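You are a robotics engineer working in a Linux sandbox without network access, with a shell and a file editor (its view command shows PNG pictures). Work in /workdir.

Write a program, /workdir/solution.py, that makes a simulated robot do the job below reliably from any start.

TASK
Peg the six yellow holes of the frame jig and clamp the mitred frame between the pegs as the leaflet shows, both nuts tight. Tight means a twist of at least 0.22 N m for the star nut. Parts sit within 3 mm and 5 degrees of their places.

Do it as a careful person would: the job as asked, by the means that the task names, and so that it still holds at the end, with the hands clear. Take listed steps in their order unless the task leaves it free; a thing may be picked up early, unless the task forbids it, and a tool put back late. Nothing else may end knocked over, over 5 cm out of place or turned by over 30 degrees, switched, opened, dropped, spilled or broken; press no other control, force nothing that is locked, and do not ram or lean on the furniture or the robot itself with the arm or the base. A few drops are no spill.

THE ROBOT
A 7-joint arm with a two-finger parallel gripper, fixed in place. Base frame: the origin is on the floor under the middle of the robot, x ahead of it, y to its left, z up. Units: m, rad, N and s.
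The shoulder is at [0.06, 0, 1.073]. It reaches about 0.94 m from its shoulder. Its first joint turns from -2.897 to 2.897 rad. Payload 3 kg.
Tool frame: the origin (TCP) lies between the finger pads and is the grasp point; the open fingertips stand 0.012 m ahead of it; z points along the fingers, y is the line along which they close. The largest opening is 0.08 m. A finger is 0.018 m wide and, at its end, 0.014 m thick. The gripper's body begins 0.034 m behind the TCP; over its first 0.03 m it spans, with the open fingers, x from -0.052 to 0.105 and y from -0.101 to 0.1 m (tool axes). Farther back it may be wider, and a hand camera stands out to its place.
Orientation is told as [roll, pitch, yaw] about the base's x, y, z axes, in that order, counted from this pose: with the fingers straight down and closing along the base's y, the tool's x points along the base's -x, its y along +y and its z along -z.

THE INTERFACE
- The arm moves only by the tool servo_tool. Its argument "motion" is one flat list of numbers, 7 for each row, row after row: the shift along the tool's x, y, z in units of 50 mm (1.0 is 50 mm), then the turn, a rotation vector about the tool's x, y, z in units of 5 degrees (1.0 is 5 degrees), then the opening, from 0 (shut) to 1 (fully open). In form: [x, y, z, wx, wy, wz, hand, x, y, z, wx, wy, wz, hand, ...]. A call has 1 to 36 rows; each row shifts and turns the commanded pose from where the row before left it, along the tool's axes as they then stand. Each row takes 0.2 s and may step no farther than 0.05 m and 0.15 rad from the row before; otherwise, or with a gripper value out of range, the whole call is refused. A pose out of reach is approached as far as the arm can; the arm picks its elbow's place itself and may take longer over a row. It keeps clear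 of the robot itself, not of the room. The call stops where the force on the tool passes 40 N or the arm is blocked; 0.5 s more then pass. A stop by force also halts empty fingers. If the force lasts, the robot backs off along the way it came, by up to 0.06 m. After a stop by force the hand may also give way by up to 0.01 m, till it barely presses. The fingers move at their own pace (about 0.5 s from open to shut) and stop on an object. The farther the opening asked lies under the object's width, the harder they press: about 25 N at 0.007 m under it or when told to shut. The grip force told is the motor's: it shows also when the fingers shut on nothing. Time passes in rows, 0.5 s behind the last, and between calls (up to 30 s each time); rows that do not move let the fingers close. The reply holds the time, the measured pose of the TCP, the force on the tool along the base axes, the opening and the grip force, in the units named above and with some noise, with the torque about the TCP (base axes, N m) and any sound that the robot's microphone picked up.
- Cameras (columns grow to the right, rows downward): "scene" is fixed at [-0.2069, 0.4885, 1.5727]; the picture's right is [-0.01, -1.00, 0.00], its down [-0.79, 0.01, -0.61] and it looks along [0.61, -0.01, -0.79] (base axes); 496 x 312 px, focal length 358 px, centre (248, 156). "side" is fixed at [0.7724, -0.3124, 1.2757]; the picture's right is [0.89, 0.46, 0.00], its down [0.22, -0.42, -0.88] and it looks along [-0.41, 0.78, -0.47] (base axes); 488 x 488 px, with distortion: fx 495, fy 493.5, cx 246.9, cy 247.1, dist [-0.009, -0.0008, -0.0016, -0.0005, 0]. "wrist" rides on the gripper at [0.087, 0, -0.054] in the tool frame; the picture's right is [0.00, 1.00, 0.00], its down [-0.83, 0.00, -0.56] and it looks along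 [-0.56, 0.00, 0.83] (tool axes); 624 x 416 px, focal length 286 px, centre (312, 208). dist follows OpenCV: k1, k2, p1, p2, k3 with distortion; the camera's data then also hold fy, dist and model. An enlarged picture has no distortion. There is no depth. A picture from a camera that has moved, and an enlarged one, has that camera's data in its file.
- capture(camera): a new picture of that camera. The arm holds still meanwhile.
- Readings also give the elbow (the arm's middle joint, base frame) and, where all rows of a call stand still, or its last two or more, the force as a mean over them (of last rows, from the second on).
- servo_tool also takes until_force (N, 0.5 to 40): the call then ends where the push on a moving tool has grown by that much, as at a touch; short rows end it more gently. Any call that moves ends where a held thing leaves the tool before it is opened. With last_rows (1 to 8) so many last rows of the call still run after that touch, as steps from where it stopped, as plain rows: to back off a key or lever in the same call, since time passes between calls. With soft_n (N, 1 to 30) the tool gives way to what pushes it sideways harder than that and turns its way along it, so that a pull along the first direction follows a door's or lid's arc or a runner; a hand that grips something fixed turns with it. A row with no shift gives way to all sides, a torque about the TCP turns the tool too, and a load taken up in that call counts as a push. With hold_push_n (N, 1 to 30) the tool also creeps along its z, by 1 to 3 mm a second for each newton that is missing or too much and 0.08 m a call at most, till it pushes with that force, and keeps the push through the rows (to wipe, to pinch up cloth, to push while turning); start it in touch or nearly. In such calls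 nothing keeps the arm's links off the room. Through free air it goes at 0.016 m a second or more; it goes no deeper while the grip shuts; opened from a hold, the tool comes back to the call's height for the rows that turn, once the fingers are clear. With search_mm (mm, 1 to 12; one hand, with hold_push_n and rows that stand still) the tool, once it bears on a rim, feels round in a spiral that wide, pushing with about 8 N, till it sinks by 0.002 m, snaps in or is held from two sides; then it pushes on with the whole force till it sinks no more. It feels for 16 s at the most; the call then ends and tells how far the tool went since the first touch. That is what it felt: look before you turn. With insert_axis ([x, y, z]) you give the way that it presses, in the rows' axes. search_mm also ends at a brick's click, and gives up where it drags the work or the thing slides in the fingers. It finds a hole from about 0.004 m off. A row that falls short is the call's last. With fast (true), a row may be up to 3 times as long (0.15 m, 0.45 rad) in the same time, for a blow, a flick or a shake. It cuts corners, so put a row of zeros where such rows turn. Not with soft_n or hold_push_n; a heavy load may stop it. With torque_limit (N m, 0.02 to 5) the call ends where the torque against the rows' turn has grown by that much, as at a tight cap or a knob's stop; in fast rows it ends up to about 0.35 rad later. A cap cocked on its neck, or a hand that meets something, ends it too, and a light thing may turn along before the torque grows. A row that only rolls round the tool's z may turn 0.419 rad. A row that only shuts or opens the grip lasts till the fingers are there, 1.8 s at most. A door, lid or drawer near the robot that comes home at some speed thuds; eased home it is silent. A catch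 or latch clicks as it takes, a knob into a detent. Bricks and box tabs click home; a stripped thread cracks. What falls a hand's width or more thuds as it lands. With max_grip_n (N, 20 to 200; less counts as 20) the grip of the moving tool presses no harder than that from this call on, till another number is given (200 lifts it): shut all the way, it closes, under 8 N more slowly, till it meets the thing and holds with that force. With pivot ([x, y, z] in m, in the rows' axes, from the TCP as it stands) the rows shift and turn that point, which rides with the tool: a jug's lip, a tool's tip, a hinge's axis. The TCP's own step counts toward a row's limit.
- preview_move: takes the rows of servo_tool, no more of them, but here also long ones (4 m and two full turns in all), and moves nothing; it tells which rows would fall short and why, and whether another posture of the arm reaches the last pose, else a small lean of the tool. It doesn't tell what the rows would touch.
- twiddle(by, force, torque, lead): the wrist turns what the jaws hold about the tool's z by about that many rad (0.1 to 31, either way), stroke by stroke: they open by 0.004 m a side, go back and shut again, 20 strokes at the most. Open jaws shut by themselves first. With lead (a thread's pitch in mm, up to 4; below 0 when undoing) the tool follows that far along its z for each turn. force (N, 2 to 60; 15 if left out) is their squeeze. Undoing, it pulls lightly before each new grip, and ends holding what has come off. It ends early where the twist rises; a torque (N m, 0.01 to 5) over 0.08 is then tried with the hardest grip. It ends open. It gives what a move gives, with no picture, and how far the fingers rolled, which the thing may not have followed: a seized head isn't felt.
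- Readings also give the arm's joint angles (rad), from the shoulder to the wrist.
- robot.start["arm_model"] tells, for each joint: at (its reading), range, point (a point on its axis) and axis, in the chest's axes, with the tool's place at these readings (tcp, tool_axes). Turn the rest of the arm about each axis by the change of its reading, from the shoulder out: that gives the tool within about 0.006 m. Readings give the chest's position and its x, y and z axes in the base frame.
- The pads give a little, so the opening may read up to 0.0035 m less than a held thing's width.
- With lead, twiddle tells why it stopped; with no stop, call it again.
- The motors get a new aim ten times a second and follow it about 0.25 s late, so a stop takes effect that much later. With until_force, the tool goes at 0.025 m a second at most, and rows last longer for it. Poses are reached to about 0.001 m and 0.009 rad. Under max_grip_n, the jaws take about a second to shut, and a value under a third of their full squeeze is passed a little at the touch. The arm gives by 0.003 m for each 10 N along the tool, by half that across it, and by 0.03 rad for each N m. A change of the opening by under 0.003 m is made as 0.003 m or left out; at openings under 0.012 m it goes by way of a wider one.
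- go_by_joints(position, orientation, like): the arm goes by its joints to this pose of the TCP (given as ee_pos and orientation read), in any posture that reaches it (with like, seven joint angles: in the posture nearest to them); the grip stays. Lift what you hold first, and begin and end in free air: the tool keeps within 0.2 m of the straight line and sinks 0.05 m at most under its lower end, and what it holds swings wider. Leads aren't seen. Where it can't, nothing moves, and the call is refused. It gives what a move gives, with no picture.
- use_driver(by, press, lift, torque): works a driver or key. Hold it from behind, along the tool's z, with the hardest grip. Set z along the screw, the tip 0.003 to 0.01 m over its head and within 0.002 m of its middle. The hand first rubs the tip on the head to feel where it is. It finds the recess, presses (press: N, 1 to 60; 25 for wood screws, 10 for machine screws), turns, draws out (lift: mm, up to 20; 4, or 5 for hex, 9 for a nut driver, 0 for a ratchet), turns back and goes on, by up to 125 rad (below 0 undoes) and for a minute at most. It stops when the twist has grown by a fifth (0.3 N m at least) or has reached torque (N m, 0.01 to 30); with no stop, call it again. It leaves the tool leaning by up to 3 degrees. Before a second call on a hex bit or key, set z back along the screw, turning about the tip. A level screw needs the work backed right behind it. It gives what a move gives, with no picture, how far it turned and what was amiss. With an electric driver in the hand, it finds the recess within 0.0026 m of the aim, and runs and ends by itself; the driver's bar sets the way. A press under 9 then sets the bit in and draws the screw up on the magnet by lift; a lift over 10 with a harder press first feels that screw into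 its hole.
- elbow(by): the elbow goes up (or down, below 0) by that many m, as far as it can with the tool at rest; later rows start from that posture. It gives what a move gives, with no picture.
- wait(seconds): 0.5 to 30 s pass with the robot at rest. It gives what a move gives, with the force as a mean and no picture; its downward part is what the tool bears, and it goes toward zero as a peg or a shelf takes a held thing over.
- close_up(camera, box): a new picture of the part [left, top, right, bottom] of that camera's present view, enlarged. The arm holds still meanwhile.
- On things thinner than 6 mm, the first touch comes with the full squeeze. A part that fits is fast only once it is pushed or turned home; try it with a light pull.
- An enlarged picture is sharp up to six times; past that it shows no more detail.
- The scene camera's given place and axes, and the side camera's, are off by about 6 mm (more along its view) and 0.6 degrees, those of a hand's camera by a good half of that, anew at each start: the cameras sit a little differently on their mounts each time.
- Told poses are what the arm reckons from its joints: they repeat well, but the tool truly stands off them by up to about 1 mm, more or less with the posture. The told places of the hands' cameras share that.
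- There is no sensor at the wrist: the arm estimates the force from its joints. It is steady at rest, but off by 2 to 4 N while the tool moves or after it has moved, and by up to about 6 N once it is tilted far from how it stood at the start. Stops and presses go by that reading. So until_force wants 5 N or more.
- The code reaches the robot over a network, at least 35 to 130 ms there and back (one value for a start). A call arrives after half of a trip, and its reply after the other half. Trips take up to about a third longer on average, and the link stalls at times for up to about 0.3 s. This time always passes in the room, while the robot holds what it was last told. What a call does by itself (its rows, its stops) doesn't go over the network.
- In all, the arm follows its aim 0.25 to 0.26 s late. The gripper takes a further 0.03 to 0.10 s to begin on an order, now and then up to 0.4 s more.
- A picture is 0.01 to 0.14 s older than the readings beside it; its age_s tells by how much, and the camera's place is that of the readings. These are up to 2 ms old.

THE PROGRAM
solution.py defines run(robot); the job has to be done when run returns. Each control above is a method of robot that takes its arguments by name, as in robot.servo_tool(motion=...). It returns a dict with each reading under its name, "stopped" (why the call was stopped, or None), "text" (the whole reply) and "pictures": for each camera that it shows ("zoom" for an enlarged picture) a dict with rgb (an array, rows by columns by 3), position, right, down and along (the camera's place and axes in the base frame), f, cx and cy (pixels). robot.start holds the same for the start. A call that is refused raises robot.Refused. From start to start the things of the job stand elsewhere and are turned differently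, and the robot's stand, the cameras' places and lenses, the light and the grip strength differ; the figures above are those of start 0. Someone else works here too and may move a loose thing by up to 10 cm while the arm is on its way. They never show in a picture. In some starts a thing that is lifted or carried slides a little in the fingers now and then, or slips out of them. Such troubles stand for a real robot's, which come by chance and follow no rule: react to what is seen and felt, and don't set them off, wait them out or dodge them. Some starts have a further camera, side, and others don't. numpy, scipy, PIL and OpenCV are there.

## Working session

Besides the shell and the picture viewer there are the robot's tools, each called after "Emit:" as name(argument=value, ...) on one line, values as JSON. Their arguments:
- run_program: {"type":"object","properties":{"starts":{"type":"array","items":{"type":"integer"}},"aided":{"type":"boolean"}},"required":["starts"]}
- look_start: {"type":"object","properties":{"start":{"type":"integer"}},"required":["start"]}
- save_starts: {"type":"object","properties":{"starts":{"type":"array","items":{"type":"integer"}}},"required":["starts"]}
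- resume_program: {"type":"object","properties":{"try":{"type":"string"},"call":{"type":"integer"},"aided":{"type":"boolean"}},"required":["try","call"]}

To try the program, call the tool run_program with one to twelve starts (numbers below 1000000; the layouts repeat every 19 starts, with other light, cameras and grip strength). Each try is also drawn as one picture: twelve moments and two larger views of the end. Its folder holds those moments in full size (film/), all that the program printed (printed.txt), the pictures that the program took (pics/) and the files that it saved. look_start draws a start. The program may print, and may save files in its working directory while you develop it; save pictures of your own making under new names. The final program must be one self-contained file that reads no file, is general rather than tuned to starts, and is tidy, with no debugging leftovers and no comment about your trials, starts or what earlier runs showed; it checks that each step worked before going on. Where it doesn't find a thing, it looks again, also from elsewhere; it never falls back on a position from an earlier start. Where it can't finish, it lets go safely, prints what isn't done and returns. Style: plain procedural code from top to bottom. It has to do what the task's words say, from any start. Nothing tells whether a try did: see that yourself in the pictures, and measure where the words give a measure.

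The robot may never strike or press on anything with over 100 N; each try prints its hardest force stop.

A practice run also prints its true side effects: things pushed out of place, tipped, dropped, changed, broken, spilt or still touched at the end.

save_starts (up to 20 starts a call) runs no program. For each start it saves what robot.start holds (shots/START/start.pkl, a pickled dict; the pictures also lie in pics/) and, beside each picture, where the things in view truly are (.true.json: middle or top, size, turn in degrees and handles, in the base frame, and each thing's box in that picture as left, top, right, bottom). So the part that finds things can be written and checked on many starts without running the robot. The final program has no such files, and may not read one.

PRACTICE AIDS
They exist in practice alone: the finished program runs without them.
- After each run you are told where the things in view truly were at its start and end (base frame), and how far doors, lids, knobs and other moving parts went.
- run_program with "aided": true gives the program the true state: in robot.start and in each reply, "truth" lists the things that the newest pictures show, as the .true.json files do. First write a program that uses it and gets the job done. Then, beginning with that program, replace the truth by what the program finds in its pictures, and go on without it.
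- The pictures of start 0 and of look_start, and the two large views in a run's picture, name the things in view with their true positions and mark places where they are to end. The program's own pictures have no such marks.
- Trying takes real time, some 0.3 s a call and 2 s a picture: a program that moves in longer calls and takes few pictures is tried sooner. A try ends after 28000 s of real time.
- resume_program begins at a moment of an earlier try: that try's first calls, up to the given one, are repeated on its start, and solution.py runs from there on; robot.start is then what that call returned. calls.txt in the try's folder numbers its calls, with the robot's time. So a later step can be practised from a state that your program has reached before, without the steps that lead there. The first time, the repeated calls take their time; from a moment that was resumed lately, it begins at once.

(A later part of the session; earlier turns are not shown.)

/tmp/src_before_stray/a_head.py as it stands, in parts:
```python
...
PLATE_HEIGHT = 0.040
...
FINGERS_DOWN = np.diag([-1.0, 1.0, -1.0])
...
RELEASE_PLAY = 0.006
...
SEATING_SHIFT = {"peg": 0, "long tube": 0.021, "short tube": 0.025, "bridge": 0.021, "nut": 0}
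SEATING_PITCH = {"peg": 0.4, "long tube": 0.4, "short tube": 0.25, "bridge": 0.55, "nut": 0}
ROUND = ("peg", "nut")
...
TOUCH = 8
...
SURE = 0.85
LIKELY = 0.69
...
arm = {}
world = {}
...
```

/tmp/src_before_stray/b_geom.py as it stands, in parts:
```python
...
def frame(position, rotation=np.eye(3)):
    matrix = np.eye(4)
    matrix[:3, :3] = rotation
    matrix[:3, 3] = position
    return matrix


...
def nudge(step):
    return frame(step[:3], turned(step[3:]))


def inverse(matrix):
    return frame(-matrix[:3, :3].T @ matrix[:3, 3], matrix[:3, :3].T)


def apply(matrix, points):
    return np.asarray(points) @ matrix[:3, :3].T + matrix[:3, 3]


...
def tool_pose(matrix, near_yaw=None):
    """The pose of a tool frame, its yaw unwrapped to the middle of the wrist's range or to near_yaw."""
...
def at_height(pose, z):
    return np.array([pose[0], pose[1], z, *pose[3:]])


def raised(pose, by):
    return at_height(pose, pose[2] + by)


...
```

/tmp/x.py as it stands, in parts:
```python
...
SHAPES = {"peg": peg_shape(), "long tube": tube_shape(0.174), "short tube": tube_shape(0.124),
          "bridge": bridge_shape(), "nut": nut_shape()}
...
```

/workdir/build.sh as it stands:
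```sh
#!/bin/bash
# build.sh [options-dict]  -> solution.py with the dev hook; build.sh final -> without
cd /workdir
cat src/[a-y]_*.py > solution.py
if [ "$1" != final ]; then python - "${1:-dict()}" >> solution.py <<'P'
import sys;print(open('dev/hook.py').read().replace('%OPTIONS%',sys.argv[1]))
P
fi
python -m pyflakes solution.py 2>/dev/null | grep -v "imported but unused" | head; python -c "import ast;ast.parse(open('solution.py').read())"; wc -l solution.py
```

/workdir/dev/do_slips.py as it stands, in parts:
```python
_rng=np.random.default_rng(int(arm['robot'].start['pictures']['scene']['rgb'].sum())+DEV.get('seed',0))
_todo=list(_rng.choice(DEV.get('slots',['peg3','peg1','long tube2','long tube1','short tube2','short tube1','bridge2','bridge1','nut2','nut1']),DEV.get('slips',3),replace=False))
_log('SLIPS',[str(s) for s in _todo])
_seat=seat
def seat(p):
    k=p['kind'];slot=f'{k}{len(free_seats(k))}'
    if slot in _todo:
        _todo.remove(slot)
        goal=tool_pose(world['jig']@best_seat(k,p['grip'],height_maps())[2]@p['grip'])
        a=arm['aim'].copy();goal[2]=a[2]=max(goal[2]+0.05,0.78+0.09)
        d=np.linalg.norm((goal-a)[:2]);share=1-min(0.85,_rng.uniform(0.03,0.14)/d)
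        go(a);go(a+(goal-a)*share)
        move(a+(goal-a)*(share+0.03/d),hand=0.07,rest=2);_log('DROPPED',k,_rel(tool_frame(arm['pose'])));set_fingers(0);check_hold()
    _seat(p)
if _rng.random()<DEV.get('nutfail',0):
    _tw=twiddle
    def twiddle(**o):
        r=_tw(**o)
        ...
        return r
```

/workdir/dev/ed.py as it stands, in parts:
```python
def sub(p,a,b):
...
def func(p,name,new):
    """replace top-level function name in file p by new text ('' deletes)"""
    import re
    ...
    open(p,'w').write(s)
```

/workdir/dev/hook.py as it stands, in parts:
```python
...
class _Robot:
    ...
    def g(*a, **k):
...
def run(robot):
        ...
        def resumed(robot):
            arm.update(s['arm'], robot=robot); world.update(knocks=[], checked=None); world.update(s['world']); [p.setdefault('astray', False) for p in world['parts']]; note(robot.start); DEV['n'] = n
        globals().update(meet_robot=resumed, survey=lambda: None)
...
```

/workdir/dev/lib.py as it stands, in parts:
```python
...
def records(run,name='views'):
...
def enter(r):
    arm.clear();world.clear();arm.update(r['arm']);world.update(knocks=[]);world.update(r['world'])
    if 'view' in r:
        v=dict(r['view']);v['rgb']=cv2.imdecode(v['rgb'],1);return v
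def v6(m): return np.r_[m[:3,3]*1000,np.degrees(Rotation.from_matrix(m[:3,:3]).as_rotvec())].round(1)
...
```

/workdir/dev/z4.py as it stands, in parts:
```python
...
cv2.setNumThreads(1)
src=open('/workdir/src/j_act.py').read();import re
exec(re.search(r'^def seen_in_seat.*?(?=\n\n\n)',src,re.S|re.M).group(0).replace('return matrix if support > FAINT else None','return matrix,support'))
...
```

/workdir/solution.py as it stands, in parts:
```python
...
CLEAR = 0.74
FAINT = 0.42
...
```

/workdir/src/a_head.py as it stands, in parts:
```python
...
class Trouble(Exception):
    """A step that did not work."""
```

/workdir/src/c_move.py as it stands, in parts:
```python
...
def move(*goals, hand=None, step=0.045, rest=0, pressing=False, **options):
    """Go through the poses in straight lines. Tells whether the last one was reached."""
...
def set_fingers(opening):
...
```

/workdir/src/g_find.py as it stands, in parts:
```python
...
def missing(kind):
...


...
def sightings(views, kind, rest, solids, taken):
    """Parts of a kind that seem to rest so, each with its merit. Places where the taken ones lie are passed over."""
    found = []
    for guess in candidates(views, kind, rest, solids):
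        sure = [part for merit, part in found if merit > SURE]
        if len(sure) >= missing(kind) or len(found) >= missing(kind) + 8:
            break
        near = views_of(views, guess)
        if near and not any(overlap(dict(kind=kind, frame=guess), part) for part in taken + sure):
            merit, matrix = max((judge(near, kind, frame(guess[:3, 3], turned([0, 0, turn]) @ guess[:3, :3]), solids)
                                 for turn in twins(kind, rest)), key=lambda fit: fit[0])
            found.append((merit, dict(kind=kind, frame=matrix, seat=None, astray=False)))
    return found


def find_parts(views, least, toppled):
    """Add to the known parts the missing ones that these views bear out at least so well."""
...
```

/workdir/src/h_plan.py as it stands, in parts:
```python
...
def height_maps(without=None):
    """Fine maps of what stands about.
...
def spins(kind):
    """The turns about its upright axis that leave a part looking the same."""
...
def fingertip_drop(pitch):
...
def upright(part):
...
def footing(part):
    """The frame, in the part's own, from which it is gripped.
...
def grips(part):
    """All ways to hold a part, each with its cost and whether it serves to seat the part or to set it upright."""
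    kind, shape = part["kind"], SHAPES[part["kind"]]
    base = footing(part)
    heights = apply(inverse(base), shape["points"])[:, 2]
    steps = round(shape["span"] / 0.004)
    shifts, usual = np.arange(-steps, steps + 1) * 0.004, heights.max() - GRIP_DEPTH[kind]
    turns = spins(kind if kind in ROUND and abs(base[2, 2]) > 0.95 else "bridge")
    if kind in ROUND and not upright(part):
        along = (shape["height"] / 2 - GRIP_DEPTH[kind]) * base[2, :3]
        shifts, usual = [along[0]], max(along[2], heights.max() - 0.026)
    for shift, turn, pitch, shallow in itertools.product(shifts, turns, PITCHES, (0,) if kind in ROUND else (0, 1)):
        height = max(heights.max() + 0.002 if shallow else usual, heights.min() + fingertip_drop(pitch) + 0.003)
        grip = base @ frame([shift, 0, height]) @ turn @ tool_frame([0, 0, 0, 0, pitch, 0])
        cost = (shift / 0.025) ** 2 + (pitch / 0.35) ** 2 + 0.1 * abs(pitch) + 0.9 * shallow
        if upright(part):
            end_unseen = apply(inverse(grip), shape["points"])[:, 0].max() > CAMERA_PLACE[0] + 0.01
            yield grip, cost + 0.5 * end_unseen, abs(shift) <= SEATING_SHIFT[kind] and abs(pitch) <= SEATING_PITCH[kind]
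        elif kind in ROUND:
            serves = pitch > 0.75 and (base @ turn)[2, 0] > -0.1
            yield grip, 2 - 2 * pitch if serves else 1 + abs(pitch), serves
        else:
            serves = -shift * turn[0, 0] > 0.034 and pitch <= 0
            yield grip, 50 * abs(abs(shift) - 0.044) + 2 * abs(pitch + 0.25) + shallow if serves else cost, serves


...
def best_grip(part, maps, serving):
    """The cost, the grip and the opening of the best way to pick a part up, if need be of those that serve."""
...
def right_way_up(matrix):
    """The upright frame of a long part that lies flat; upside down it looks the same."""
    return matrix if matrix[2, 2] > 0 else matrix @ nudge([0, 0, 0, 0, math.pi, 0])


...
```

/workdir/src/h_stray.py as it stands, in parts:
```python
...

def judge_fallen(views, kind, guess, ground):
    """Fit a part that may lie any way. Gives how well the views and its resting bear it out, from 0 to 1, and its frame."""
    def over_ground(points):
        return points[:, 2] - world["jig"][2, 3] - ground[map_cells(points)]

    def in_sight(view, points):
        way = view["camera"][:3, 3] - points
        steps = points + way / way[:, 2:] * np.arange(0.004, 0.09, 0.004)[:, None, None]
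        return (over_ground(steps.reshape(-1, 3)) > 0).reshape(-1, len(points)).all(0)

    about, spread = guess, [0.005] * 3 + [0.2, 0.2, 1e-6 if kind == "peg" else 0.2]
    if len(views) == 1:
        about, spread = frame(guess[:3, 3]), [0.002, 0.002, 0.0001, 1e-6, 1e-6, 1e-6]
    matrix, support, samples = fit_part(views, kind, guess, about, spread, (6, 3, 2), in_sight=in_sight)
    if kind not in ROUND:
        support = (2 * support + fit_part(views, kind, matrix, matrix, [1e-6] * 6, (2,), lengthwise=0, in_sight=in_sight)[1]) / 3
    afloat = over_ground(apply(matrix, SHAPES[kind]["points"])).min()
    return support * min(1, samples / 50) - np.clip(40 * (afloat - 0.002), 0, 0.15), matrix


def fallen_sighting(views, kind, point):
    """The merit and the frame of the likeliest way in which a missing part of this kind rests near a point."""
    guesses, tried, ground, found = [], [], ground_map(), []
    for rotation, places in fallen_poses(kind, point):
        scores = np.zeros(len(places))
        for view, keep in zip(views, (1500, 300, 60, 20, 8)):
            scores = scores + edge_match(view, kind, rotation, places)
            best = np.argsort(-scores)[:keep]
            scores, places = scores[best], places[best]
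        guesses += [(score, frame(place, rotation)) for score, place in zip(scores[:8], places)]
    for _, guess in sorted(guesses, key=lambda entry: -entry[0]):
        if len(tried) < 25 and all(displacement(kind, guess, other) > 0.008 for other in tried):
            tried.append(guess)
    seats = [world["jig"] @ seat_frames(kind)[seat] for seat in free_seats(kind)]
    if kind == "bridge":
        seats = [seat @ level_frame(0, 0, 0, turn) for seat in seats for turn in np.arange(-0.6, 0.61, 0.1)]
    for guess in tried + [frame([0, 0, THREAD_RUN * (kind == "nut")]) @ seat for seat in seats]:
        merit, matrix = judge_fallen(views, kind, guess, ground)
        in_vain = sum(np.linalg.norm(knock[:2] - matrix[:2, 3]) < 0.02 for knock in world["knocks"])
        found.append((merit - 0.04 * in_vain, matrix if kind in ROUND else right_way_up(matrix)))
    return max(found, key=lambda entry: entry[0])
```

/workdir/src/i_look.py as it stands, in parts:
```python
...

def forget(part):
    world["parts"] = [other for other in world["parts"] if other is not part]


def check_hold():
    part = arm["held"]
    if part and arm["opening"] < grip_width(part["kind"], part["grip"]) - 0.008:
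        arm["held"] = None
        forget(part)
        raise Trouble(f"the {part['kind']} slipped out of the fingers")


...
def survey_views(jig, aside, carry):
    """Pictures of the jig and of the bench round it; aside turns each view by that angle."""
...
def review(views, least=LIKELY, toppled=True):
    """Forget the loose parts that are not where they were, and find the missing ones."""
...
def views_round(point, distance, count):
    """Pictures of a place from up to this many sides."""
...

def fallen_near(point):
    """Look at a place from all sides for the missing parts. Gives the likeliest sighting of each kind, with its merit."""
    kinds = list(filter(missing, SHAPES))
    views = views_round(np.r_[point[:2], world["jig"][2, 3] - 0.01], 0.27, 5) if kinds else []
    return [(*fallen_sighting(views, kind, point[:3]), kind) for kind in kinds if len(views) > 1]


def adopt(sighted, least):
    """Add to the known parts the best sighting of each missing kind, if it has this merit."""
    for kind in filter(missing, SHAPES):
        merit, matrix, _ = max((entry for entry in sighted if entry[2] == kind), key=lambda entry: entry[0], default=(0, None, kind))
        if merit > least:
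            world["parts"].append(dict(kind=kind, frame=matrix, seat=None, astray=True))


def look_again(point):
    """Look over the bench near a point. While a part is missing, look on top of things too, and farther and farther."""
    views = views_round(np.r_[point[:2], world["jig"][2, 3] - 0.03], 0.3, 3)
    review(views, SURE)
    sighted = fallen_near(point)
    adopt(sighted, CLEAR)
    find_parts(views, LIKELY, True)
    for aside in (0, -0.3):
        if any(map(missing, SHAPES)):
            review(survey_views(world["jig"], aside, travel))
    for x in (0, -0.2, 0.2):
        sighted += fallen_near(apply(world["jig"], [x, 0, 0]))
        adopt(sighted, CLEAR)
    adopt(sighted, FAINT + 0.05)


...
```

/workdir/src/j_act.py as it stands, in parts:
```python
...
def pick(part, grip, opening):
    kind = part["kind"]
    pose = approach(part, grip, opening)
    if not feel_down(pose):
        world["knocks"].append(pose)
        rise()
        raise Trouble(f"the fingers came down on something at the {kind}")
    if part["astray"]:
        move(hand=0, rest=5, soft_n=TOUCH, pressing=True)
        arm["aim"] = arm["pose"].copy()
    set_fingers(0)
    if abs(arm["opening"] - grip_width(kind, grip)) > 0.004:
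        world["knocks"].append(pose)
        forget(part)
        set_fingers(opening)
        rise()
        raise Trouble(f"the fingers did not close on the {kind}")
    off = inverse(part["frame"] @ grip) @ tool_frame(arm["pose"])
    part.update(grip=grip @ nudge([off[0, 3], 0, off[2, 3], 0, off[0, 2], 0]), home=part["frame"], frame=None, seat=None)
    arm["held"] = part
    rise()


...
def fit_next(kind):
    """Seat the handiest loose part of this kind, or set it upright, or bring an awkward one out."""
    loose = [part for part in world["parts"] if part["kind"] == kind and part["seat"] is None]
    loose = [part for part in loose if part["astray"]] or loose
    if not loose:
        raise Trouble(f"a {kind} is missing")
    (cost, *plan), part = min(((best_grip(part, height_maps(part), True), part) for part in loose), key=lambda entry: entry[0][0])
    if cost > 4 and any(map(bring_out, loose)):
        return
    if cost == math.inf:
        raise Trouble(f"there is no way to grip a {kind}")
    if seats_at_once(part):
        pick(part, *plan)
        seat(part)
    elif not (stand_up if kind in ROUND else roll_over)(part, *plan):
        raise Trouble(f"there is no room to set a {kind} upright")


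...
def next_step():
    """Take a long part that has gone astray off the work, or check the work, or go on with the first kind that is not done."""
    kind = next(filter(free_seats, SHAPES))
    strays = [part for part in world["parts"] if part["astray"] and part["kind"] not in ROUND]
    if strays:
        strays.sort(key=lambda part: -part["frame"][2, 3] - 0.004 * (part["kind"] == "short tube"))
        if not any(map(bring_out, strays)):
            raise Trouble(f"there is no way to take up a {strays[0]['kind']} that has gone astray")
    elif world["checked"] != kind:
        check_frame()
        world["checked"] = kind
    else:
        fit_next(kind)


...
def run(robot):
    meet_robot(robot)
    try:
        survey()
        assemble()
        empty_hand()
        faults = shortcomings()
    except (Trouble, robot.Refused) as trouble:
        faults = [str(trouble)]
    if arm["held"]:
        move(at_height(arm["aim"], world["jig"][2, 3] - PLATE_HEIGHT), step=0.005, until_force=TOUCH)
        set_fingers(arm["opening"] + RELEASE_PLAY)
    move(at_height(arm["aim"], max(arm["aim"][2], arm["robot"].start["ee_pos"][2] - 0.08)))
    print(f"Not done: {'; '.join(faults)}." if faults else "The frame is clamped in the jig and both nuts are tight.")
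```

View /tmp/a.png

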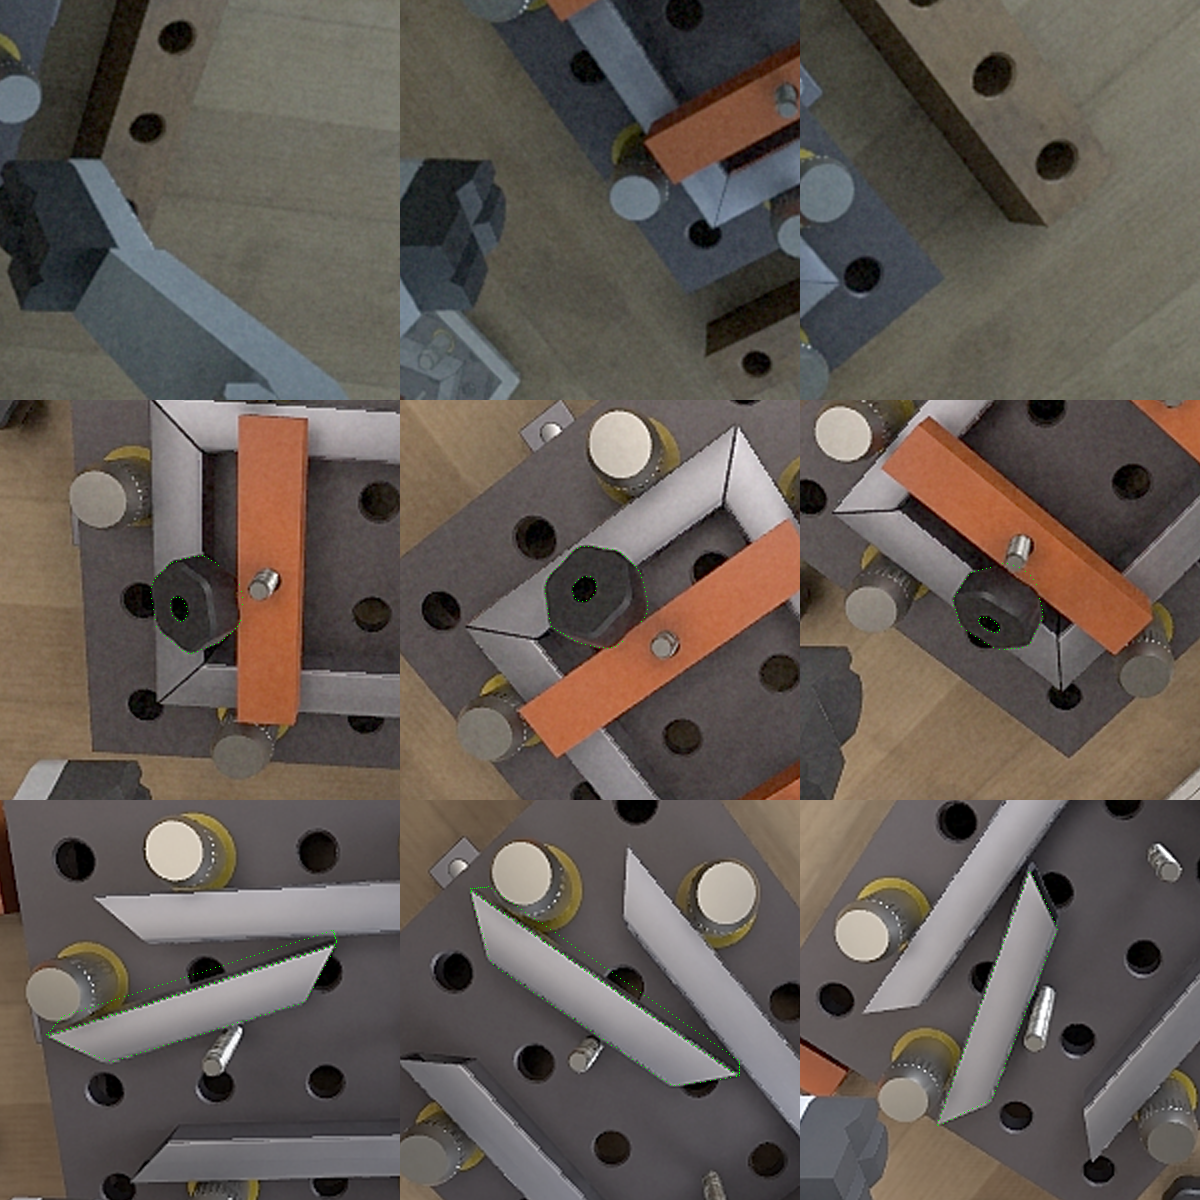

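```bash
cd /workdir && python - <<'E'
exec(open('dev/ed.py').read())
sub('h_stray.py','''    afloat = over_ground(apply(matrix, SHAPES[kind]["points"])).min()
    return support * min(1, samples / 50) - np.clip(40 * (afloat - 0.002), 0, 0.15), matrix
''','''    heights = over_ground(apply(matrix, SHAPES[kind]["points"]))
    afloat, buried = np.clip(40 * (heights.min() - 0.002), 0, 0.15), (heights < -0.004).mean() > 0.5
    return support * min(1, samples / 50) - afloat - buried, matrix if kind in ROUND else squared(kind, matrix)
''')
sub('h_stray.py','''def judge_fallen(''','''def squared(kind, matrix):
    """The frame of a long part without its roll, which the pictures tell badly and the closing fingers take out."""
    face = matrix @ footing(dict(kind=kind, frame=matrix)) @ frame([0, 0, SHAPES[kind]["height"] / 2])
    return right_way_up(face @ nudge([0, 0, 0, -math.atan2(face[2, 1], face[2, 2]), 0, 0]) @ inverse(face) @ matrix)


def judge_fallen(''')
sub('h_stray.py','in_vain, matrix if kind in ROUND else right_way_up(matrix)))','in_vain, matrix))')
sub('h_plan.py','''    return matrix if matrix[2, 2] > 0 else''','''    return matrix if matrix[2, 2] > -0.5 else''')
sub('h_plan.py','''    turns = spins(kind if kind in ROUND and abs(base[2, 2]) > 0.95 else "bridge")
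''','''    turns = spins(kind if kind in ROUND and abs(base[2, 2]) > 0.95 else "bridge")
    if kind == "nut" and part.get("astray") and len(turns) > 2:
        turns = spins("peg")
''')
sub('h_plan.py','''PITCHES, (0,) if kind in ROUND else (0, 1)):
        height = max(heights.max() + 0.002 if shallow else usual, heights.min() + fingertip_drop(pitch) + 0.003)
''','''PITCHES, range(depths)):
        height = max(heights.max() + 0.002 if shallow else usual, heights.min() + fingertip_drop(pitch) + 0.003)
''')
sub('h_plan.py','''    for shift, turn, pitch, shallow in''','''    depths = 1 if kind in ROUND and not (part.get("astray") and upright(part)) else 2
    for shift, turn, pitch, shallow in''')
sub('h_plan.py','''            yield grip, cost + 0.5 * end_unseen, abs(shift) <= SEATING_SHIFT[kind] and abs(pitch) <= SEATING_PITCH[kind]
''','''            serves = abs(shift) <= SEATING_SHIFT[kind] and abs(pitch) <= SEATING_PITCH[kind] and not (shallow and kind in ROUND)
            yield grip, cost + 0.5 * end_unseen, serves
''')
sub('g_find.py','''        if near and not any(overlap''','''        in_reach = np.linalg.norm((guess[:3, 3] - arm["shoulder"])[:2]) < arm["stretch"] + 0.21
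        if near and in_reach and not any(overlap''')
func('i_look.py','fallen_near','''
def adopt(sighted, least):
    """Add to the known parts the best of these sightings that have this merit, as far as their kind is missing."""
    for merit, part in sorted(sighted, key=lambda entry: -entry[0]):
        if merit > least and missing(part["kind"]) and not any(
                np.linalg.norm((part["frame"] - other["frame"])[:3, 3]) < 0.012 for other in world["parts"]):
            world["parts"].append(part)


def look_for_fallen(point, sighted):
    """Look at a place from all sides for missing parts. Clear sightings are adopted, the others kept in the list."""
    views = views_round(np.r_[point[:2], world["jig"][2, 3] - 0.01], 0.27, 5) if any(map(missing, SHAPES)) else []
    for kind in filter(missing, SHAPES) if len(views) > 1 else ():
        merit, matrix = fallen_sighting(views, kind, point[:3])
        sighted.append((merit, dict(kind=kind, frame=matrix, seat=None, astray=True)))
        adopt(sighted, CLEAR)
''')
s=open('src/i_look.py').read();i=s.rindex('def adopt');j=s.index('def look_again');open('src/i_look.py','w').write(s[:i]+s[j:])
func('i_look.py','look_again','''
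def look_again(point):
    """Look over the bench near a point. While a part is missing, look on top of things too, and farther, and less strictly."""
    views, sighted = views_round(np.r_[point[:2], world["jig"][2, 3] - 0.03], 0.3, 3), []
    review(views, SURE)
    look_for_fallen(point, sighted)
    find_parts(views, LIKELY, True)
    for aside, least, x in ((0, 0.8, 0), (-0.3, LIKELY, -0.2), (0.3, LIKELY, 0.2)):
        if any(map(missing, SHAPES)):
            review(survey_views(world["jig"], aside, travel), least)
            look_for_fallen(apply(world["jig"], [x, 0, 0]), sighted)
            adopt([entry for entry in sighted if entry[1]["kind"] in ROUND], 0.62)
    adopt(sighted, FAINT + 0.05)
''')
sub('j_act.py','''    if cost == math.inf:
        raise Trouble''','''    if cost == math.inf:
        give_up_on(part)
        raise Trouble''')
sub('j_act.py','''            raise Trouble(f"there is no way to take up''','''            give_up_on(strays[0])
            raise Trouble(f"there is no way to take up''')
sub('j_act.py','''            forget(part)
            if part["astray"]:
                world["knocks"].append(tool_pose(part["frame"] @ offset))
''','''            give_up_on(part)
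''')
sub('i_look.py','''def check_hold():''','''def give_up_on(part):
    """Forget a part that was not as it seemed, and trust later sightings at its place less."""
    world["doubts"].append(part["frame"][:3, 3])
    forget(part)


def check_hold():''')
sub('h_stray.py','''        in_vain = sum(np.linalg.norm(knock[:2] - matrix[:2, 3]) < 0.02 for knock in world["knocks"])
        found.append((merit - 0.04 * in_vain, matrix))''','''        doubts = sum(np.linalg.norm(place - matrix[:3, 3]) < 0.015 for place in world["doubts"])
        found.append((merit - 0.06 * doubts, matrix))''')
sub('j_act.py','''        world["knocks"].append(pose)
        forget(part)
        set_fingers(opening)''','''        world["knocks"].append(pose)
        give_up_on(part)
        set_fingers(opening)''')
sub('c_move.py','knocks=[], checked=None','knocks=[], doubts=[], checked=None')
sub('../dev/hook.py','knocks=[], checked=None','knocks=[], doubts=[], checked=None')
sub('../dev/lib.py','world.update(knocks=[])','world.update(knocks=[],doubts=[])')
sub('j_act.py','''        move(at_height(arm["aim"], world["jig"][2, 3] - PLATE_HEIGHT), step=0.005, until_force=TOUCH)
        set_fingers(arm["opening"] + RELEASE_PLAY)
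    move(at_height(arm["aim"], max(arm["aim"][2], arm["robot"].start["ee_pos"][2] - 0.08)))
''','''        home = tool_pose(arm["held"]["home"] @ arm["held"]["grip"])
        move(at_height(arm["aim"], home[2] + 0.12), raised(home, 0.12))
        move(at_height(arm["aim"], home[2] - 0.002), step=0.005, until_force=TOUCH)
        set_fingers(arm["opening"] + RELEASE_PLAY)
    move(at_height(arm["aim"], max(arm["aim"][2], robot.start["ee_pos"][2] - 0.08)))
''')
E
cd dev && cat > z6.py <<'E'
from lib import *
for run in sys.argv[1:]:
    S=records(run,'states')[-2];enter(S)
    p=[p for p in world['parts'] if p['astray']][0]
    if p['kind'] not in ROUND: p['frame']=squared(p['kind'],p['frame'])
    t=time.time();print(run,p['kind'],v6(inverse(world['jig'])@p['frame']),[ (round(c,2),g is not None and v6(g@frame([0,0,0],FINGERS_DOWN)),o) for c,g,o in (best_grip(p,height_maps(p),s) for s in (True,False))],time.time()-t)
E
python z6.py 028_start15 028_start23
```

```text
028_start15 nut [ 64.3  11.4  31.6  -3.9  31.1 -16. ] [(inf, False, None), (np.float64(0.92), array([ 0.,  0., 13.,  0.,  0., 15.]), np.float64(0.0488744250370276))] 0.32480931282043457
028_start23 short tube [ 50.9 -13.3   8.2  -0.1   0.6  15.6] [(np.float64(2.28), array([16. ,  0. ,  9. ,  0. ,  6.9,  0. ]), np.float64(0.03)), (np.float64(1.24), array([12.,  0.,  9.,  0.,  0.,  0.]), np.float64(0.03))] 0.5604486465454102
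```

```bash
cd /workdir && ./build.sh "dict(do=open('/workdir/dev/do_slips.py').read(),slips=3,nutfail=0.3,patience=12)"
```

```text
2036 solution.py
```

Emit:
run_program(starts=[1,4,12,15,23,3], aided=true)

```text
start 1: the program ran to its end; ended at 1704 s after 848 calls; force stops 0; side effects: none; picture: runs/030_start1/film.png
truly, at the start (base frame, m): locating peg middle [0.262, 0.382, 0.772], turned -45.0 degrees; locating peg middle [0.296, 0.416, 0.772], turned -45.0 degrees; locating peg middle [0.33, 0.45, 0.772], turned -45.0 degrees; locating peg middle [0.363, 0.484, 0.772], turned -45.0 degrees; locating peg middle [0.397, 0.518, 0.772], turned -45.0 degrees; locating peg middle [0.431, 0.552, 0.772], turned -45.0 degrees; long mitred tube middle [0.363, 0.566, 0.75], turned 46.0 degrees; long mitred tube middle [0.307, 0.606, 0.75], turned -151.0 degrees; short mitred tube middle [0.231, 0.445, 0.75], turned 52.0 degrees; short mitred tube middle [0.168, 0.475, 0.75], turned -127.0 degrees; clamp bridge middle [0.628, 0.485, 0.748], turned -170.0 degrees; clamp bridge middle [0.452, 0.155, 0.748], turned 30.0 degrees; star nut middle [0.564, 0.177, 0.751], turned -161.0 degrees; star nut middle [0.747, 0.25, 0.751], turned -10.0 degrees
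truly, at the end (base frame, m): locating peg middle [0.516, 0.431, 0.788], turned -56.0 degrees; locating peg middle [0.552, 0.255, 0.788], turned -45.0 degrees; locating peg middle [0.587, 0.361, 0.788], turned -46.0 degrees; locating peg middle [0.41, 0.325, 0.788], turned -45.0 degrees; locating peg middle [0.445, 0.431, 0.788], turned -11.0 degrees; locating peg middle [0.481, 0.255, 0.788], turned -46.0 degrees; long mitred tube middle [0.534, 0.382, 0.79], turned -45.0 degrees; long mitred tube middle [0.462, 0.306, 0.79], turned -45.0 degrees; short mitred tube middle [0.444, 0.398, 0.79], turned 45.0 degrees; short mitred tube middle [0.554, 0.291, 0.79], turned 45.0 degrees; clamp bridge middle [0.47, 0.37, 0.808], turned 135.0 degrees; clamp bridge middle [0.527, 0.315, 0.808], turned 135.0 degrees; star nut middle [0.45, 0.126, 0.751], turned -25.0 degrees; star nut middle [0.47, 0.371, 0.827], turned -31.0 degrees; leaflet middle [0.752, 0.584, 0.873], turned -44.0 degrees; pointed upright middle [0.695, 0.044, 0.752], turned -45.0 degrees
truly, parts that move: left fixture clamp lever turns from 0 (shut) to 98 (open) degrees: 98 at the start, 98 to 98 on the way, 98 at the end; left fixture clamp plunger slides from -1 (shut) to 14 (open) mm: 12.1 at the start, 12.1 to 12.1 on the way, 12.1 at the end
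Trying again: the long tube slipped out of the fingers.
Trying again: the short tube slipped out of the fingers.
Trying again: the nut slipped out of the fingers.
Trying again: the fingers did not close on the nut.
Trying again: the nut is not where it was.
Trying again: the fingers came down on something at the nut.
Trying again: the fingers did not close on the nut.
Trying again: the fingers did not close on the nut.
Trying again: there is no way to grip a nut.
Not done: 1 of 2 nuts are seen in place.

start 4: the program ran to its end; ended at 897 s after 481 calls; force stops 0; side effects: none; picture: runs/030_start4/film.png
truly, at the start (base frame, m): locating peg middle [0.226, 0.417, 0.772], turned -45.0 degrees; locating peg middle [0.26, 0.451, 0.772], turned -45.0 degrees; locating peg middle [0.294, 0.485, 0.772], turned -45.0 degrees; locating peg middle [0.328, 0.519, 0.772], turned -45.0 degrees; locating peg middle [0.362, 0.553, 0.772], turned -45.0 degrees; locating peg middle [0.396, 0.587, 0.772], turned -45.0 degrees; long mitred tube middle [0.563, 0.541, 0.75], turned 135.0 degrees; long mitred tube middle [0.269, 0.618, 0.75], turned -122.0 degrees; short mitred tube middle [0.297, 0.321, 0.75], turned -81.0 degrees; short mitred tube middle [0.185, 0.517, 0.75], turned 140.0 degrees; clamp bridge middle [0.584, 0.147, 0.748], turned 14.0 degrees; clamp bridge middle [0.496, 0.188, 0.748], turned -44.0 degrees; star nut middle [0.636, 0.406, 0.751], turned 47.0 degrees; star nut middle [0.648, 0.281, 0.751], turned -17.0 degrees; grill rod middle [0.124, 0.583, 0.76], turned 45.0 degrees; grill rod middle [0.095, 0.612, 0.76], turned 45.0 degrees
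truly, at the end (base frame, m): locating peg middle [0.552, 0.396, 0.788], turned -45.0 degrees; locating peg middle [0.41, 0.467, 0.788], turned -46.0 degrees; locating peg middle [0.375, 0.361, 0.788], turned -45.0 degrees; locating peg middle [0.4, 0.372, 0.793], turned 30.0 degrees; locating peg middle [0.481, 0.467, 0.788], turned -45.0 degrees; locating peg middle [0.516, 0.29, 0.788], turned -45.0 degrees; long mitred tube middle [0.563, 0.541, 0.75], turned 135.0 degrees; long mitred tube middle [0.269, 0.618, 0.75], turned -122.0 degrees; short mitred tube middle [0.297, 0.321, 0.75], turned -81.0 degrees; short mitred tube middle [0.185, 0.517, 0.75], turned 140.0 degrees; clamp bridge middle [0.584, 0.147, 0.748], turned 14.0 degrees; clamp bridge middle [0.496, 0.188, 0.748], turned -44.0 degrees; star nut middle [0.636, 0.406, 0.751], turned 47.0 degrees; star nut middle [0.648, 0.281, 0.751], turned -17.0 degrees; leaflet middle [0.738, 0.575, 0.873], turned -48.0 degrees; pointed upright middle [0.659, 0.08, 0.752], turned -45.0 degrees
truly, parts that move: left fixture clamp lever turns from 0 (shut) to 98 (open) degrees: 98 at the start, 98 to 98 on the way, 98 at the end; left fixture clamp plunger slides from -1 (shut) to 14 (open) mm: 12.1 at the start, 12.1 to 12.1 on the way, 12.1 at the end
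Trying again: the peg slipped out of the fingers.
Trying again: the peg is not where it was.
Trying again: there is no way to grip a peg.
Trying again: there is no way to grip a peg.
Trying again: there is no way to grip a peg.
Trying again: there is no way to grip a peg.
Trying again: there is no way to grip a peg.
Not done: 5 of 6 pegs are seen in place; 0 of 2 long tubes are seen in place; 0 of 2 short tubes are seen in place; 0 of 2 bridges are seen in place; 0 of 2 nuts are seen in place.

start 12: the program ran to its end; ended at 601 s after 369 calls; force stops 0; side effects: none; picture: runs/030_start12/film.png
truly, at the start (base frame, m): locating peg middle [0.191, 0.523, 0.772], turned -45.0 degrees; locating peg middle [0.225, 0.557, 0.772], turned -45.0 degrees; locating peg middle [0.259, 0.591, 0.772], turned -45.0 degrees; locating peg middle [0.293, 0.625, 0.772], turned -45.0 degrees; locating peg middle [0.327, 0.659, 0.772], turned -45.0 degrees; locating peg middle [0.361, 0.693, 0.772], turned -45.0 degrees; long mitred tube middle [0.273, 0.775, 0.75], turned -103.0 degrees; long mitred tube middle [0.428, 0.704, 0.75], turned -52.0 degrees; short mitred tube middle [0.136, 0.616, 0.75], turned 46.0 degrees; short mitred tube middle [0.095, 0.645, 0.75], turned 43.0 degrees; clamp bridge middle [0.563, 0.287, 0.748], turned 37.0 degrees; clamp bridge middle [0.349, 0.297, 0.748], turned -154.0 degrees; star nut middle [0.625, 0.445, 0.751], turned -50.0 degrees; star nut middle [0.629, 0.348, 0.751], turned 152.0 degrees; grill rod middle [0.088, 0.689, 0.76], turned 45.0 degrees; grill rod middle [0.06, 0.718, 0.76], turned 45.0 degrees
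truly, at the end (base frame, m): locating peg middle [0.339, 0.467, 0.788], turned -45.0 degrees; locating peg middle [0.481, 0.396, 0.788], turned -45.0 degrees; locating peg middle [0.516, 0.502, 0.788], turned -45.0 degrees; locating peg middle [0.41, 0.396, 0.788], turned -48.0 degrees; locating peg middle [0.375, 0.573, 0.788], turned -43.0 degrees; locating peg middle [0.445, 0.573, 0.788], turned -44.0 degrees; long mitred tube middle [0.463, 0.52, 0.79], turned 138.0 degrees; long mitred tube middle [0.393, 0.45, 0.79], turned -42.0 degrees; short mitred tube middle [0.691, 0.396, 0.75], turned 90.0 degrees; short mitred tube middle [0.095, 0.645, 0.75], turned 43.0 degrees; clamp bridge middle [0.563, 0.287, 0.748], turned 37.0 degrees; clamp bridge middle [0.349, 0.297, 0.748], turned -154.0 degrees; star nut middle [0.625, 0.445, 0.751], turned -50.0 degrees; star nut middle [0.629, 0.348, 0.751], turned 152.0 degrees; leaflet middle [0.709, 0.691, 0.873], turned -41.0 degrees; pointed upright middle [0.624, 0.186, 0.752], turned -45.0 degrees
truly, parts that move: left fixture clamp lever turns from 0 (shut) to 98 (open) degrees: 98 at the start, 98 to 98 on the way, 98 at the end; left fixture clamp plunger slides from -1 (shut) to 14 (open) mm: 12.1 at the start, 12.1 to 12.1 on the way, 12.1 at the end
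Trying again: the short tube slipped out of the fingers.
Trying again: the short tube would not go into its place.
Trying again: the short tube would not go into its place.
Trying again: the short tube would not go into its place.
Trying again: the short tube would not go into its place.
Trying again: the short tube would not go into its place.
Not done: 1 of 2 long tubes are seen in place; 0 of 2 short tubes are seen in place; 0 of 2 bridges are seen in place; 0 of 2 nuts are seen in place.

start 15: the program ran to its end; ended at 793 s after 470 calls; force stops 0; side effects: none; picture: runs/030_start15/film.png
truly, at the start (base frame, m): locating peg middle [0.156, 0.417, 0.772], turned -45.0 degrees; locating peg middle [0.19, 0.451, 0.772], turned -45.0 degrees; locating peg middle [0.223, 0.485, 0.772], turned -45.0 degrees; locating peg middle [0.257, 0.519, 0.772], turned -45.0 degrees; locating peg middle [0.291, 0.553, 0.772], turned -45.0 degrees; locating peg middle [0.325, 0.587, 0.772], turned -45.0 degrees; long mitred tube middle [0.243, 0.574, 0.75], turned 48.0 degrees; long mitred tube middle [0.183, 0.654, 0.75], turned -126.0 degrees; short mitred tube middle [0.267, 0.322, 0.75], turned -34.0 degrees; short mitred tube middle [0.369, 0.699, 0.75], turned 157.0 degrees; clamp bridge middle [0.393, 0.151, 0.748], turned 45.0 degrees; clamp bridge middle [0.724, 0.234, 0.748], turned -137.0 degrees; star nut middle [0.474, 0.214, 0.751], turned -139.0 degrees; star nut middle [0.572, 0.242, 0.751], turned -171.0 degrees; pointed upright middle [0.589, 0.08, 0.752], turned -45.0 degrees; left fixture clamp lever middle [0.676, -0.047, 0.892], turned to 98.0 degrees (shut 0.0, open 98.0)
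truly, at the end (base frame, m): locating peg middle [0.481, 0.396, 0.788], turned -52.0 degrees; locating peg middle [0.304, 0.36, 0.788], turned -11.0 degrees; locating peg middle [0.446, 0.29, 0.788], turned -58.0 degrees; locating peg middle [0.41, 0.466, 0.788], turned -35.0 degrees; locating peg middle [0.339, 0.467, 0.788], turned -59.0 degrees; locating peg middle [0.375, 0.29, 0.788], turned -34.0 degrees; long mitred tube middle [0.354, 0.342, 0.79], turned -45.0 degrees; long mitred tube middle [0.428, 0.414, 0.79], turned 138.0 degrees; short mitred tube middle [0.392, 0.166, 0.75], turned 135.0 degrees; short mitred tube middle [0.447, 0.324, 0.79], turned 45.0 degrees; clamp bridge middle [0.268, 0.254, 0.748], turned -135.0 degrees; clamp bridge middle [0.724, 0.234, 0.748], turned -137.0 degrees; star nut middle [0.474, 0.214, 0.751], turned -139.0 degrees; star nut middle [0.572, 0.242, 0.751], turned -171.0 degrees; leaflet middle [0.634, 0.528, 0.873], turned -44.0 degrees; pointed upright middle [0.589, 0.08, 0.752], turned -45.0 degrees
truly, parts that move: left fixture clamp lever turns from 0 (shut) to 98 (open) degrees: 98 at the start, 98 to 98 on the way, 98 at the end; left fixture clamp plunger slides from -1 (shut) to 14 (open) mm: 12.1 at the start, 12.1 to 12.1 on the way, 12.1 at the end
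Trying again: the long tube slipped out of the fingers.
Trying again: the long tube is not where it was.
Trying again: the bridge slipped out of the fingers.
Trying again: the short tube is not in its place.
Trying again: the long tube is not in its place.
Trying again: the short tube is not where it was.
Not done: 1 of 2 short tubes are seen in place; 0 of 2 bridges are seen in place; 0 of 2 nuts are seen in place.

start 23: the program ran to its end; ended at 1080 s after 589 calls; force stops 0; side effects: none; picture: runs/030_start23/film.png
truly, at the start (base frame, m): locating peg middle [0.226, 0.417, 0.772], turned -45.0 degrees; locating peg middle [0.26, 0.451, 0.772], turned -45.0 degrees; locating peg middle [0.294, 0.485, 0.772], turned -45.0 degrees; locating peg middle [0.328, 0.519, 0.772], turned -45.0 degrees; locating peg middle [0.362, 0.553, 0.772], turned -45.0 degrees; locating peg middle [0.396, 0.587, 0.772], turned -45.0 degrees; long mitred tube middle [0.563, 0.541, 0.75], turned 135.0 degrees; long mitred tube middle [0.269, 0.618, 0.75], turned -122.0 degrees; short mitred tube middle [0.297, 0.321, 0.75], turned -81.0 degrees; short mitred tube middle [0.185, 0.517, 0.75], turned 140.0 degrees; clamp bridge middle [0.584, 0.147, 0.748], turned 14.0 degrees; clamp bridge middle [0.496, 0.188, 0.748], turned -44.0 degrees; star nut middle [0.636, 0.406, 0.751], turned 47.0 degrees; star nut middle [0.648, 0.281, 0.751], turned -17.0 degrees; pointed upright middle [0.659, 0.08, 0.752], turned -45.0 degrees; left fixture clamp lever middle [0.747, -0.047, 0.892], turned to 98.0 degrees (shut 0.0, open 98.0)
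truly, at the end (base frame, m): locating peg middle [0.41, 0.467, 0.788], turned -45.0 degrees; locating peg middle [0.481, 0.467, 0.788], turned -45.0 degrees; locating peg middle [0.375, 0.361, 0.788], turned -45.0 degrees; locating peg middle [0.552, 0.396, 0.788], turned -45.0 degrees; locating peg middle [0.445, 0.29, 0.788], turned -45.0 degrees; locating peg middle [0.516, 0.29, 0.788], turned -37.0 degrees; long mitred tube middle [0.499, 0.417, 0.79], turned 135.0 degrees; long mitred tube middle [0.426, 0.341, 0.79], turned -45.0 degrees; short mitred tube middle [0.408, 0.432, 0.79], turned -135.0 degrees; short mitred tube middle [0.518, 0.325, 0.79], turned 45.0 degrees; clamp bridge middle [0.435, 0.406, 0.808], turned 135.0 degrees; clamp bridge middle [0.492, 0.35, 0.808], turned 135.0 degrees; star nut middle [0.636, 0.406, 0.751], turned 47.0 degrees; star nut middle [0.466, 0.388, 0.791], turned -41.0 degrees; leaflet middle [0.738, 0.575, 0.873], turned -48.0 degrees; pointed upright middle [0.659, 0.08, 0.752], turned -45.0 degrees
truly, parts that move: left fixture clamp lever turns from 0 (shut) to 98 (open) degrees: 98 at the start, 98 to 98 on the way, 98 at the end; left fixture clamp plunger slides from -1 (shut) to 14 (open) mm: 12.1 at the start, 12.1 to 12.1 on the way, 12.1 at the end
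Trying again: the long tube slipped out of the fingers.
Trying again: the bridge slipped out of the fingers.
Trying again: the nut slipped out of the fingers.
Trying again: there is no way to grip a nut.
Trying again: there is no way to grip a nut.
Trying again: there is no way to grip a nut.
Trying again: there is no way to grip a nut.
Trying again: the fingers came down on something at the nut.
Not done: 5 of 6 pegs are seen in place; 0 of 2 nuts are seen in place.

start 3: the program ran to its end; ended at 1874 s after 811 calls; force stops 0; side effects: none; picture: runs/030_start3/film.png
truly, at the start (base frame, m): locating peg middle [0.262, 0.453, 0.772], turned -45.0 degrees; locating peg middle [0.296, 0.486, 0.772], turned -45.0 degrees; locating peg middle [0.33, 0.52, 0.772], turned -45.0 degrees; locating peg middle [0.363, 0.554, 0.772], turned -45.0 degrees; locating peg middle [0.397, 0.588, 0.772], turned -45.0 degrees; locating peg middle [0.431, 0.622, 0.772], turned -45.0 degrees; long mitred tube middle [0.371, 0.645, 0.75], turned 48.0 degrees; long mitred tube middle [0.241, 0.657, 0.75], turned -134.0 degrees; short mitred tube middle [0.337, 0.355, 0.75], turned -22.0 degrees; short mitred tube middle [0.228, 0.536, 0.75], turned 14.0 degrees; clamp bridge middle [0.685, 0.485, 0.748], turned -135.0 degrees; clamp bridge middle [0.487, 0.224, 0.748], turned 45.0 degrees; star nut middle [0.636, 0.28, 0.751], turned -34.0 degrees; star nut middle [0.749, 0.383, 0.751], turned 46.0 degrees; pointed upright middle [0.695, 0.115, 0.752], turned -45.0 degrees
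truly, at the end (base frame, m): locating peg middle [0.41, 0.396, 0.788], turned -39.0 degrees; locating peg middle [0.551, 0.325, 0.788], turned -46.0 degrees; locating peg middle [0.516, 0.502, 0.788], turned -45.0 degrees; locating peg middle [0.481, 0.325, 0.788], turned -37.0 degrees; locating peg middle [0.446, 0.502, 0.788], turned -53.0 degrees; locating peg middle [0.587, 0.431, 0.788], turned -56.0 degrees; long mitred tube middle [0.536, 0.451, 0.79], turned 135.0 degrees; long mitred tube middle [0.462, 0.376, 0.79], turned -46.0 degrees; short mitred tube middle [0.44, 0.465, 0.79], turned -141.0 degrees; short mitred tube middle [0.553, 0.36, 0.79], turned 44.0 degrees; clamp bridge middle [0.526, 0.385, 0.808], turned -44.0 degrees; clamp bridge middle [0.469, 0.442, 0.808], turned 136.0 degrees; star nut middle [0.479, 0.415, 0.794], turned 155.0 degrees; star nut middle [0.749, 0.383, 0.751], turned 46.0 degrees; leaflet middle [0.771, 0.631, 0.873], turned -51.0 degrees; pointed upright middle [0.695, 0.115, 0.752], turned -45.0 degrees
truly, parts that move: left fixture clamp lever turns from 0 (shut) to 98 (open) degrees: 98 at the start, 98 to 98 on the way, 98 at the end; left fixture clamp plunger slides from -1 (shut) to 14 (open) mm: 12.1 at the start, 12.1 to 12.1 on the way, 12.1 at the end
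Trying again: the peg slipped out of the fingers.
Trying again: the peg slipped out of the fingers.
Trying again: the peg slipped out of the fingers.
Trying again: the bridge slipped out of the fingers.
Trying again: the nut slipped out of the fingers.
Trying again: there is no way to grip a nut.
Trying again: there is no way to grip a nut.
Trying again: the fingers did not close on the nut.
Trying again: there is no way to grip a nut.
Trying again: there is no way to grip a nut.
Not done: 1 of 2 short tubes are seen in place; 0 of 2 nuts are seen in place.
```

```bash
cd /workdir; ls; wc -l src/*.py; cat build.sh; ls runs | tail -20
```

```text
all_scene.png
all_wrist.png
build.sh
cal0.npy
dev
lg.sh
pics
runs
shots
sm.sh
solution.py
src
start0
tr.py
v.png
v2.png
   93 src/a_head.py
   67 src/b_geom.py
   92 src/c_move.py
  104 src/d_cam.py
  161 src/e_fit.py
  107 src/f_shape.py
  214 src/g_find.py
  332 src/h_plan.py
  123 src/h_stray.py
  236 src/i_look.py
  413 src/j_act.py
 1942 total
#!/bin/bash
# build.sh [options-dict]  -> solution.py with the dev hook; build.sh final -> without
cd /workdir
cat src/[a-y]_*.py > solution.py
if [ "$1" != final ]; then python - "${1:-dict()}" >> solution.py <<'P'
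import sys;print(open('dev/hook.py').read().replace('%OPTIONS%',sys.argv[1]))
P
fi
python -m pyflakes solution.py 2>/dev/null | grep -v "imported but unused" | head; python -c "import ast;ast.parse(open('solution.py').read())"; wc -l solution.py
026_start1
026_start12
026_start15
026_start23
026_start4
026_start9
027_start9
028_start1
028_start12
028_start15
028_start23
028_start4
028_start9
029_start1
030_start1
030_start12
030_start15
030_start23
030_start3
030_start4
```

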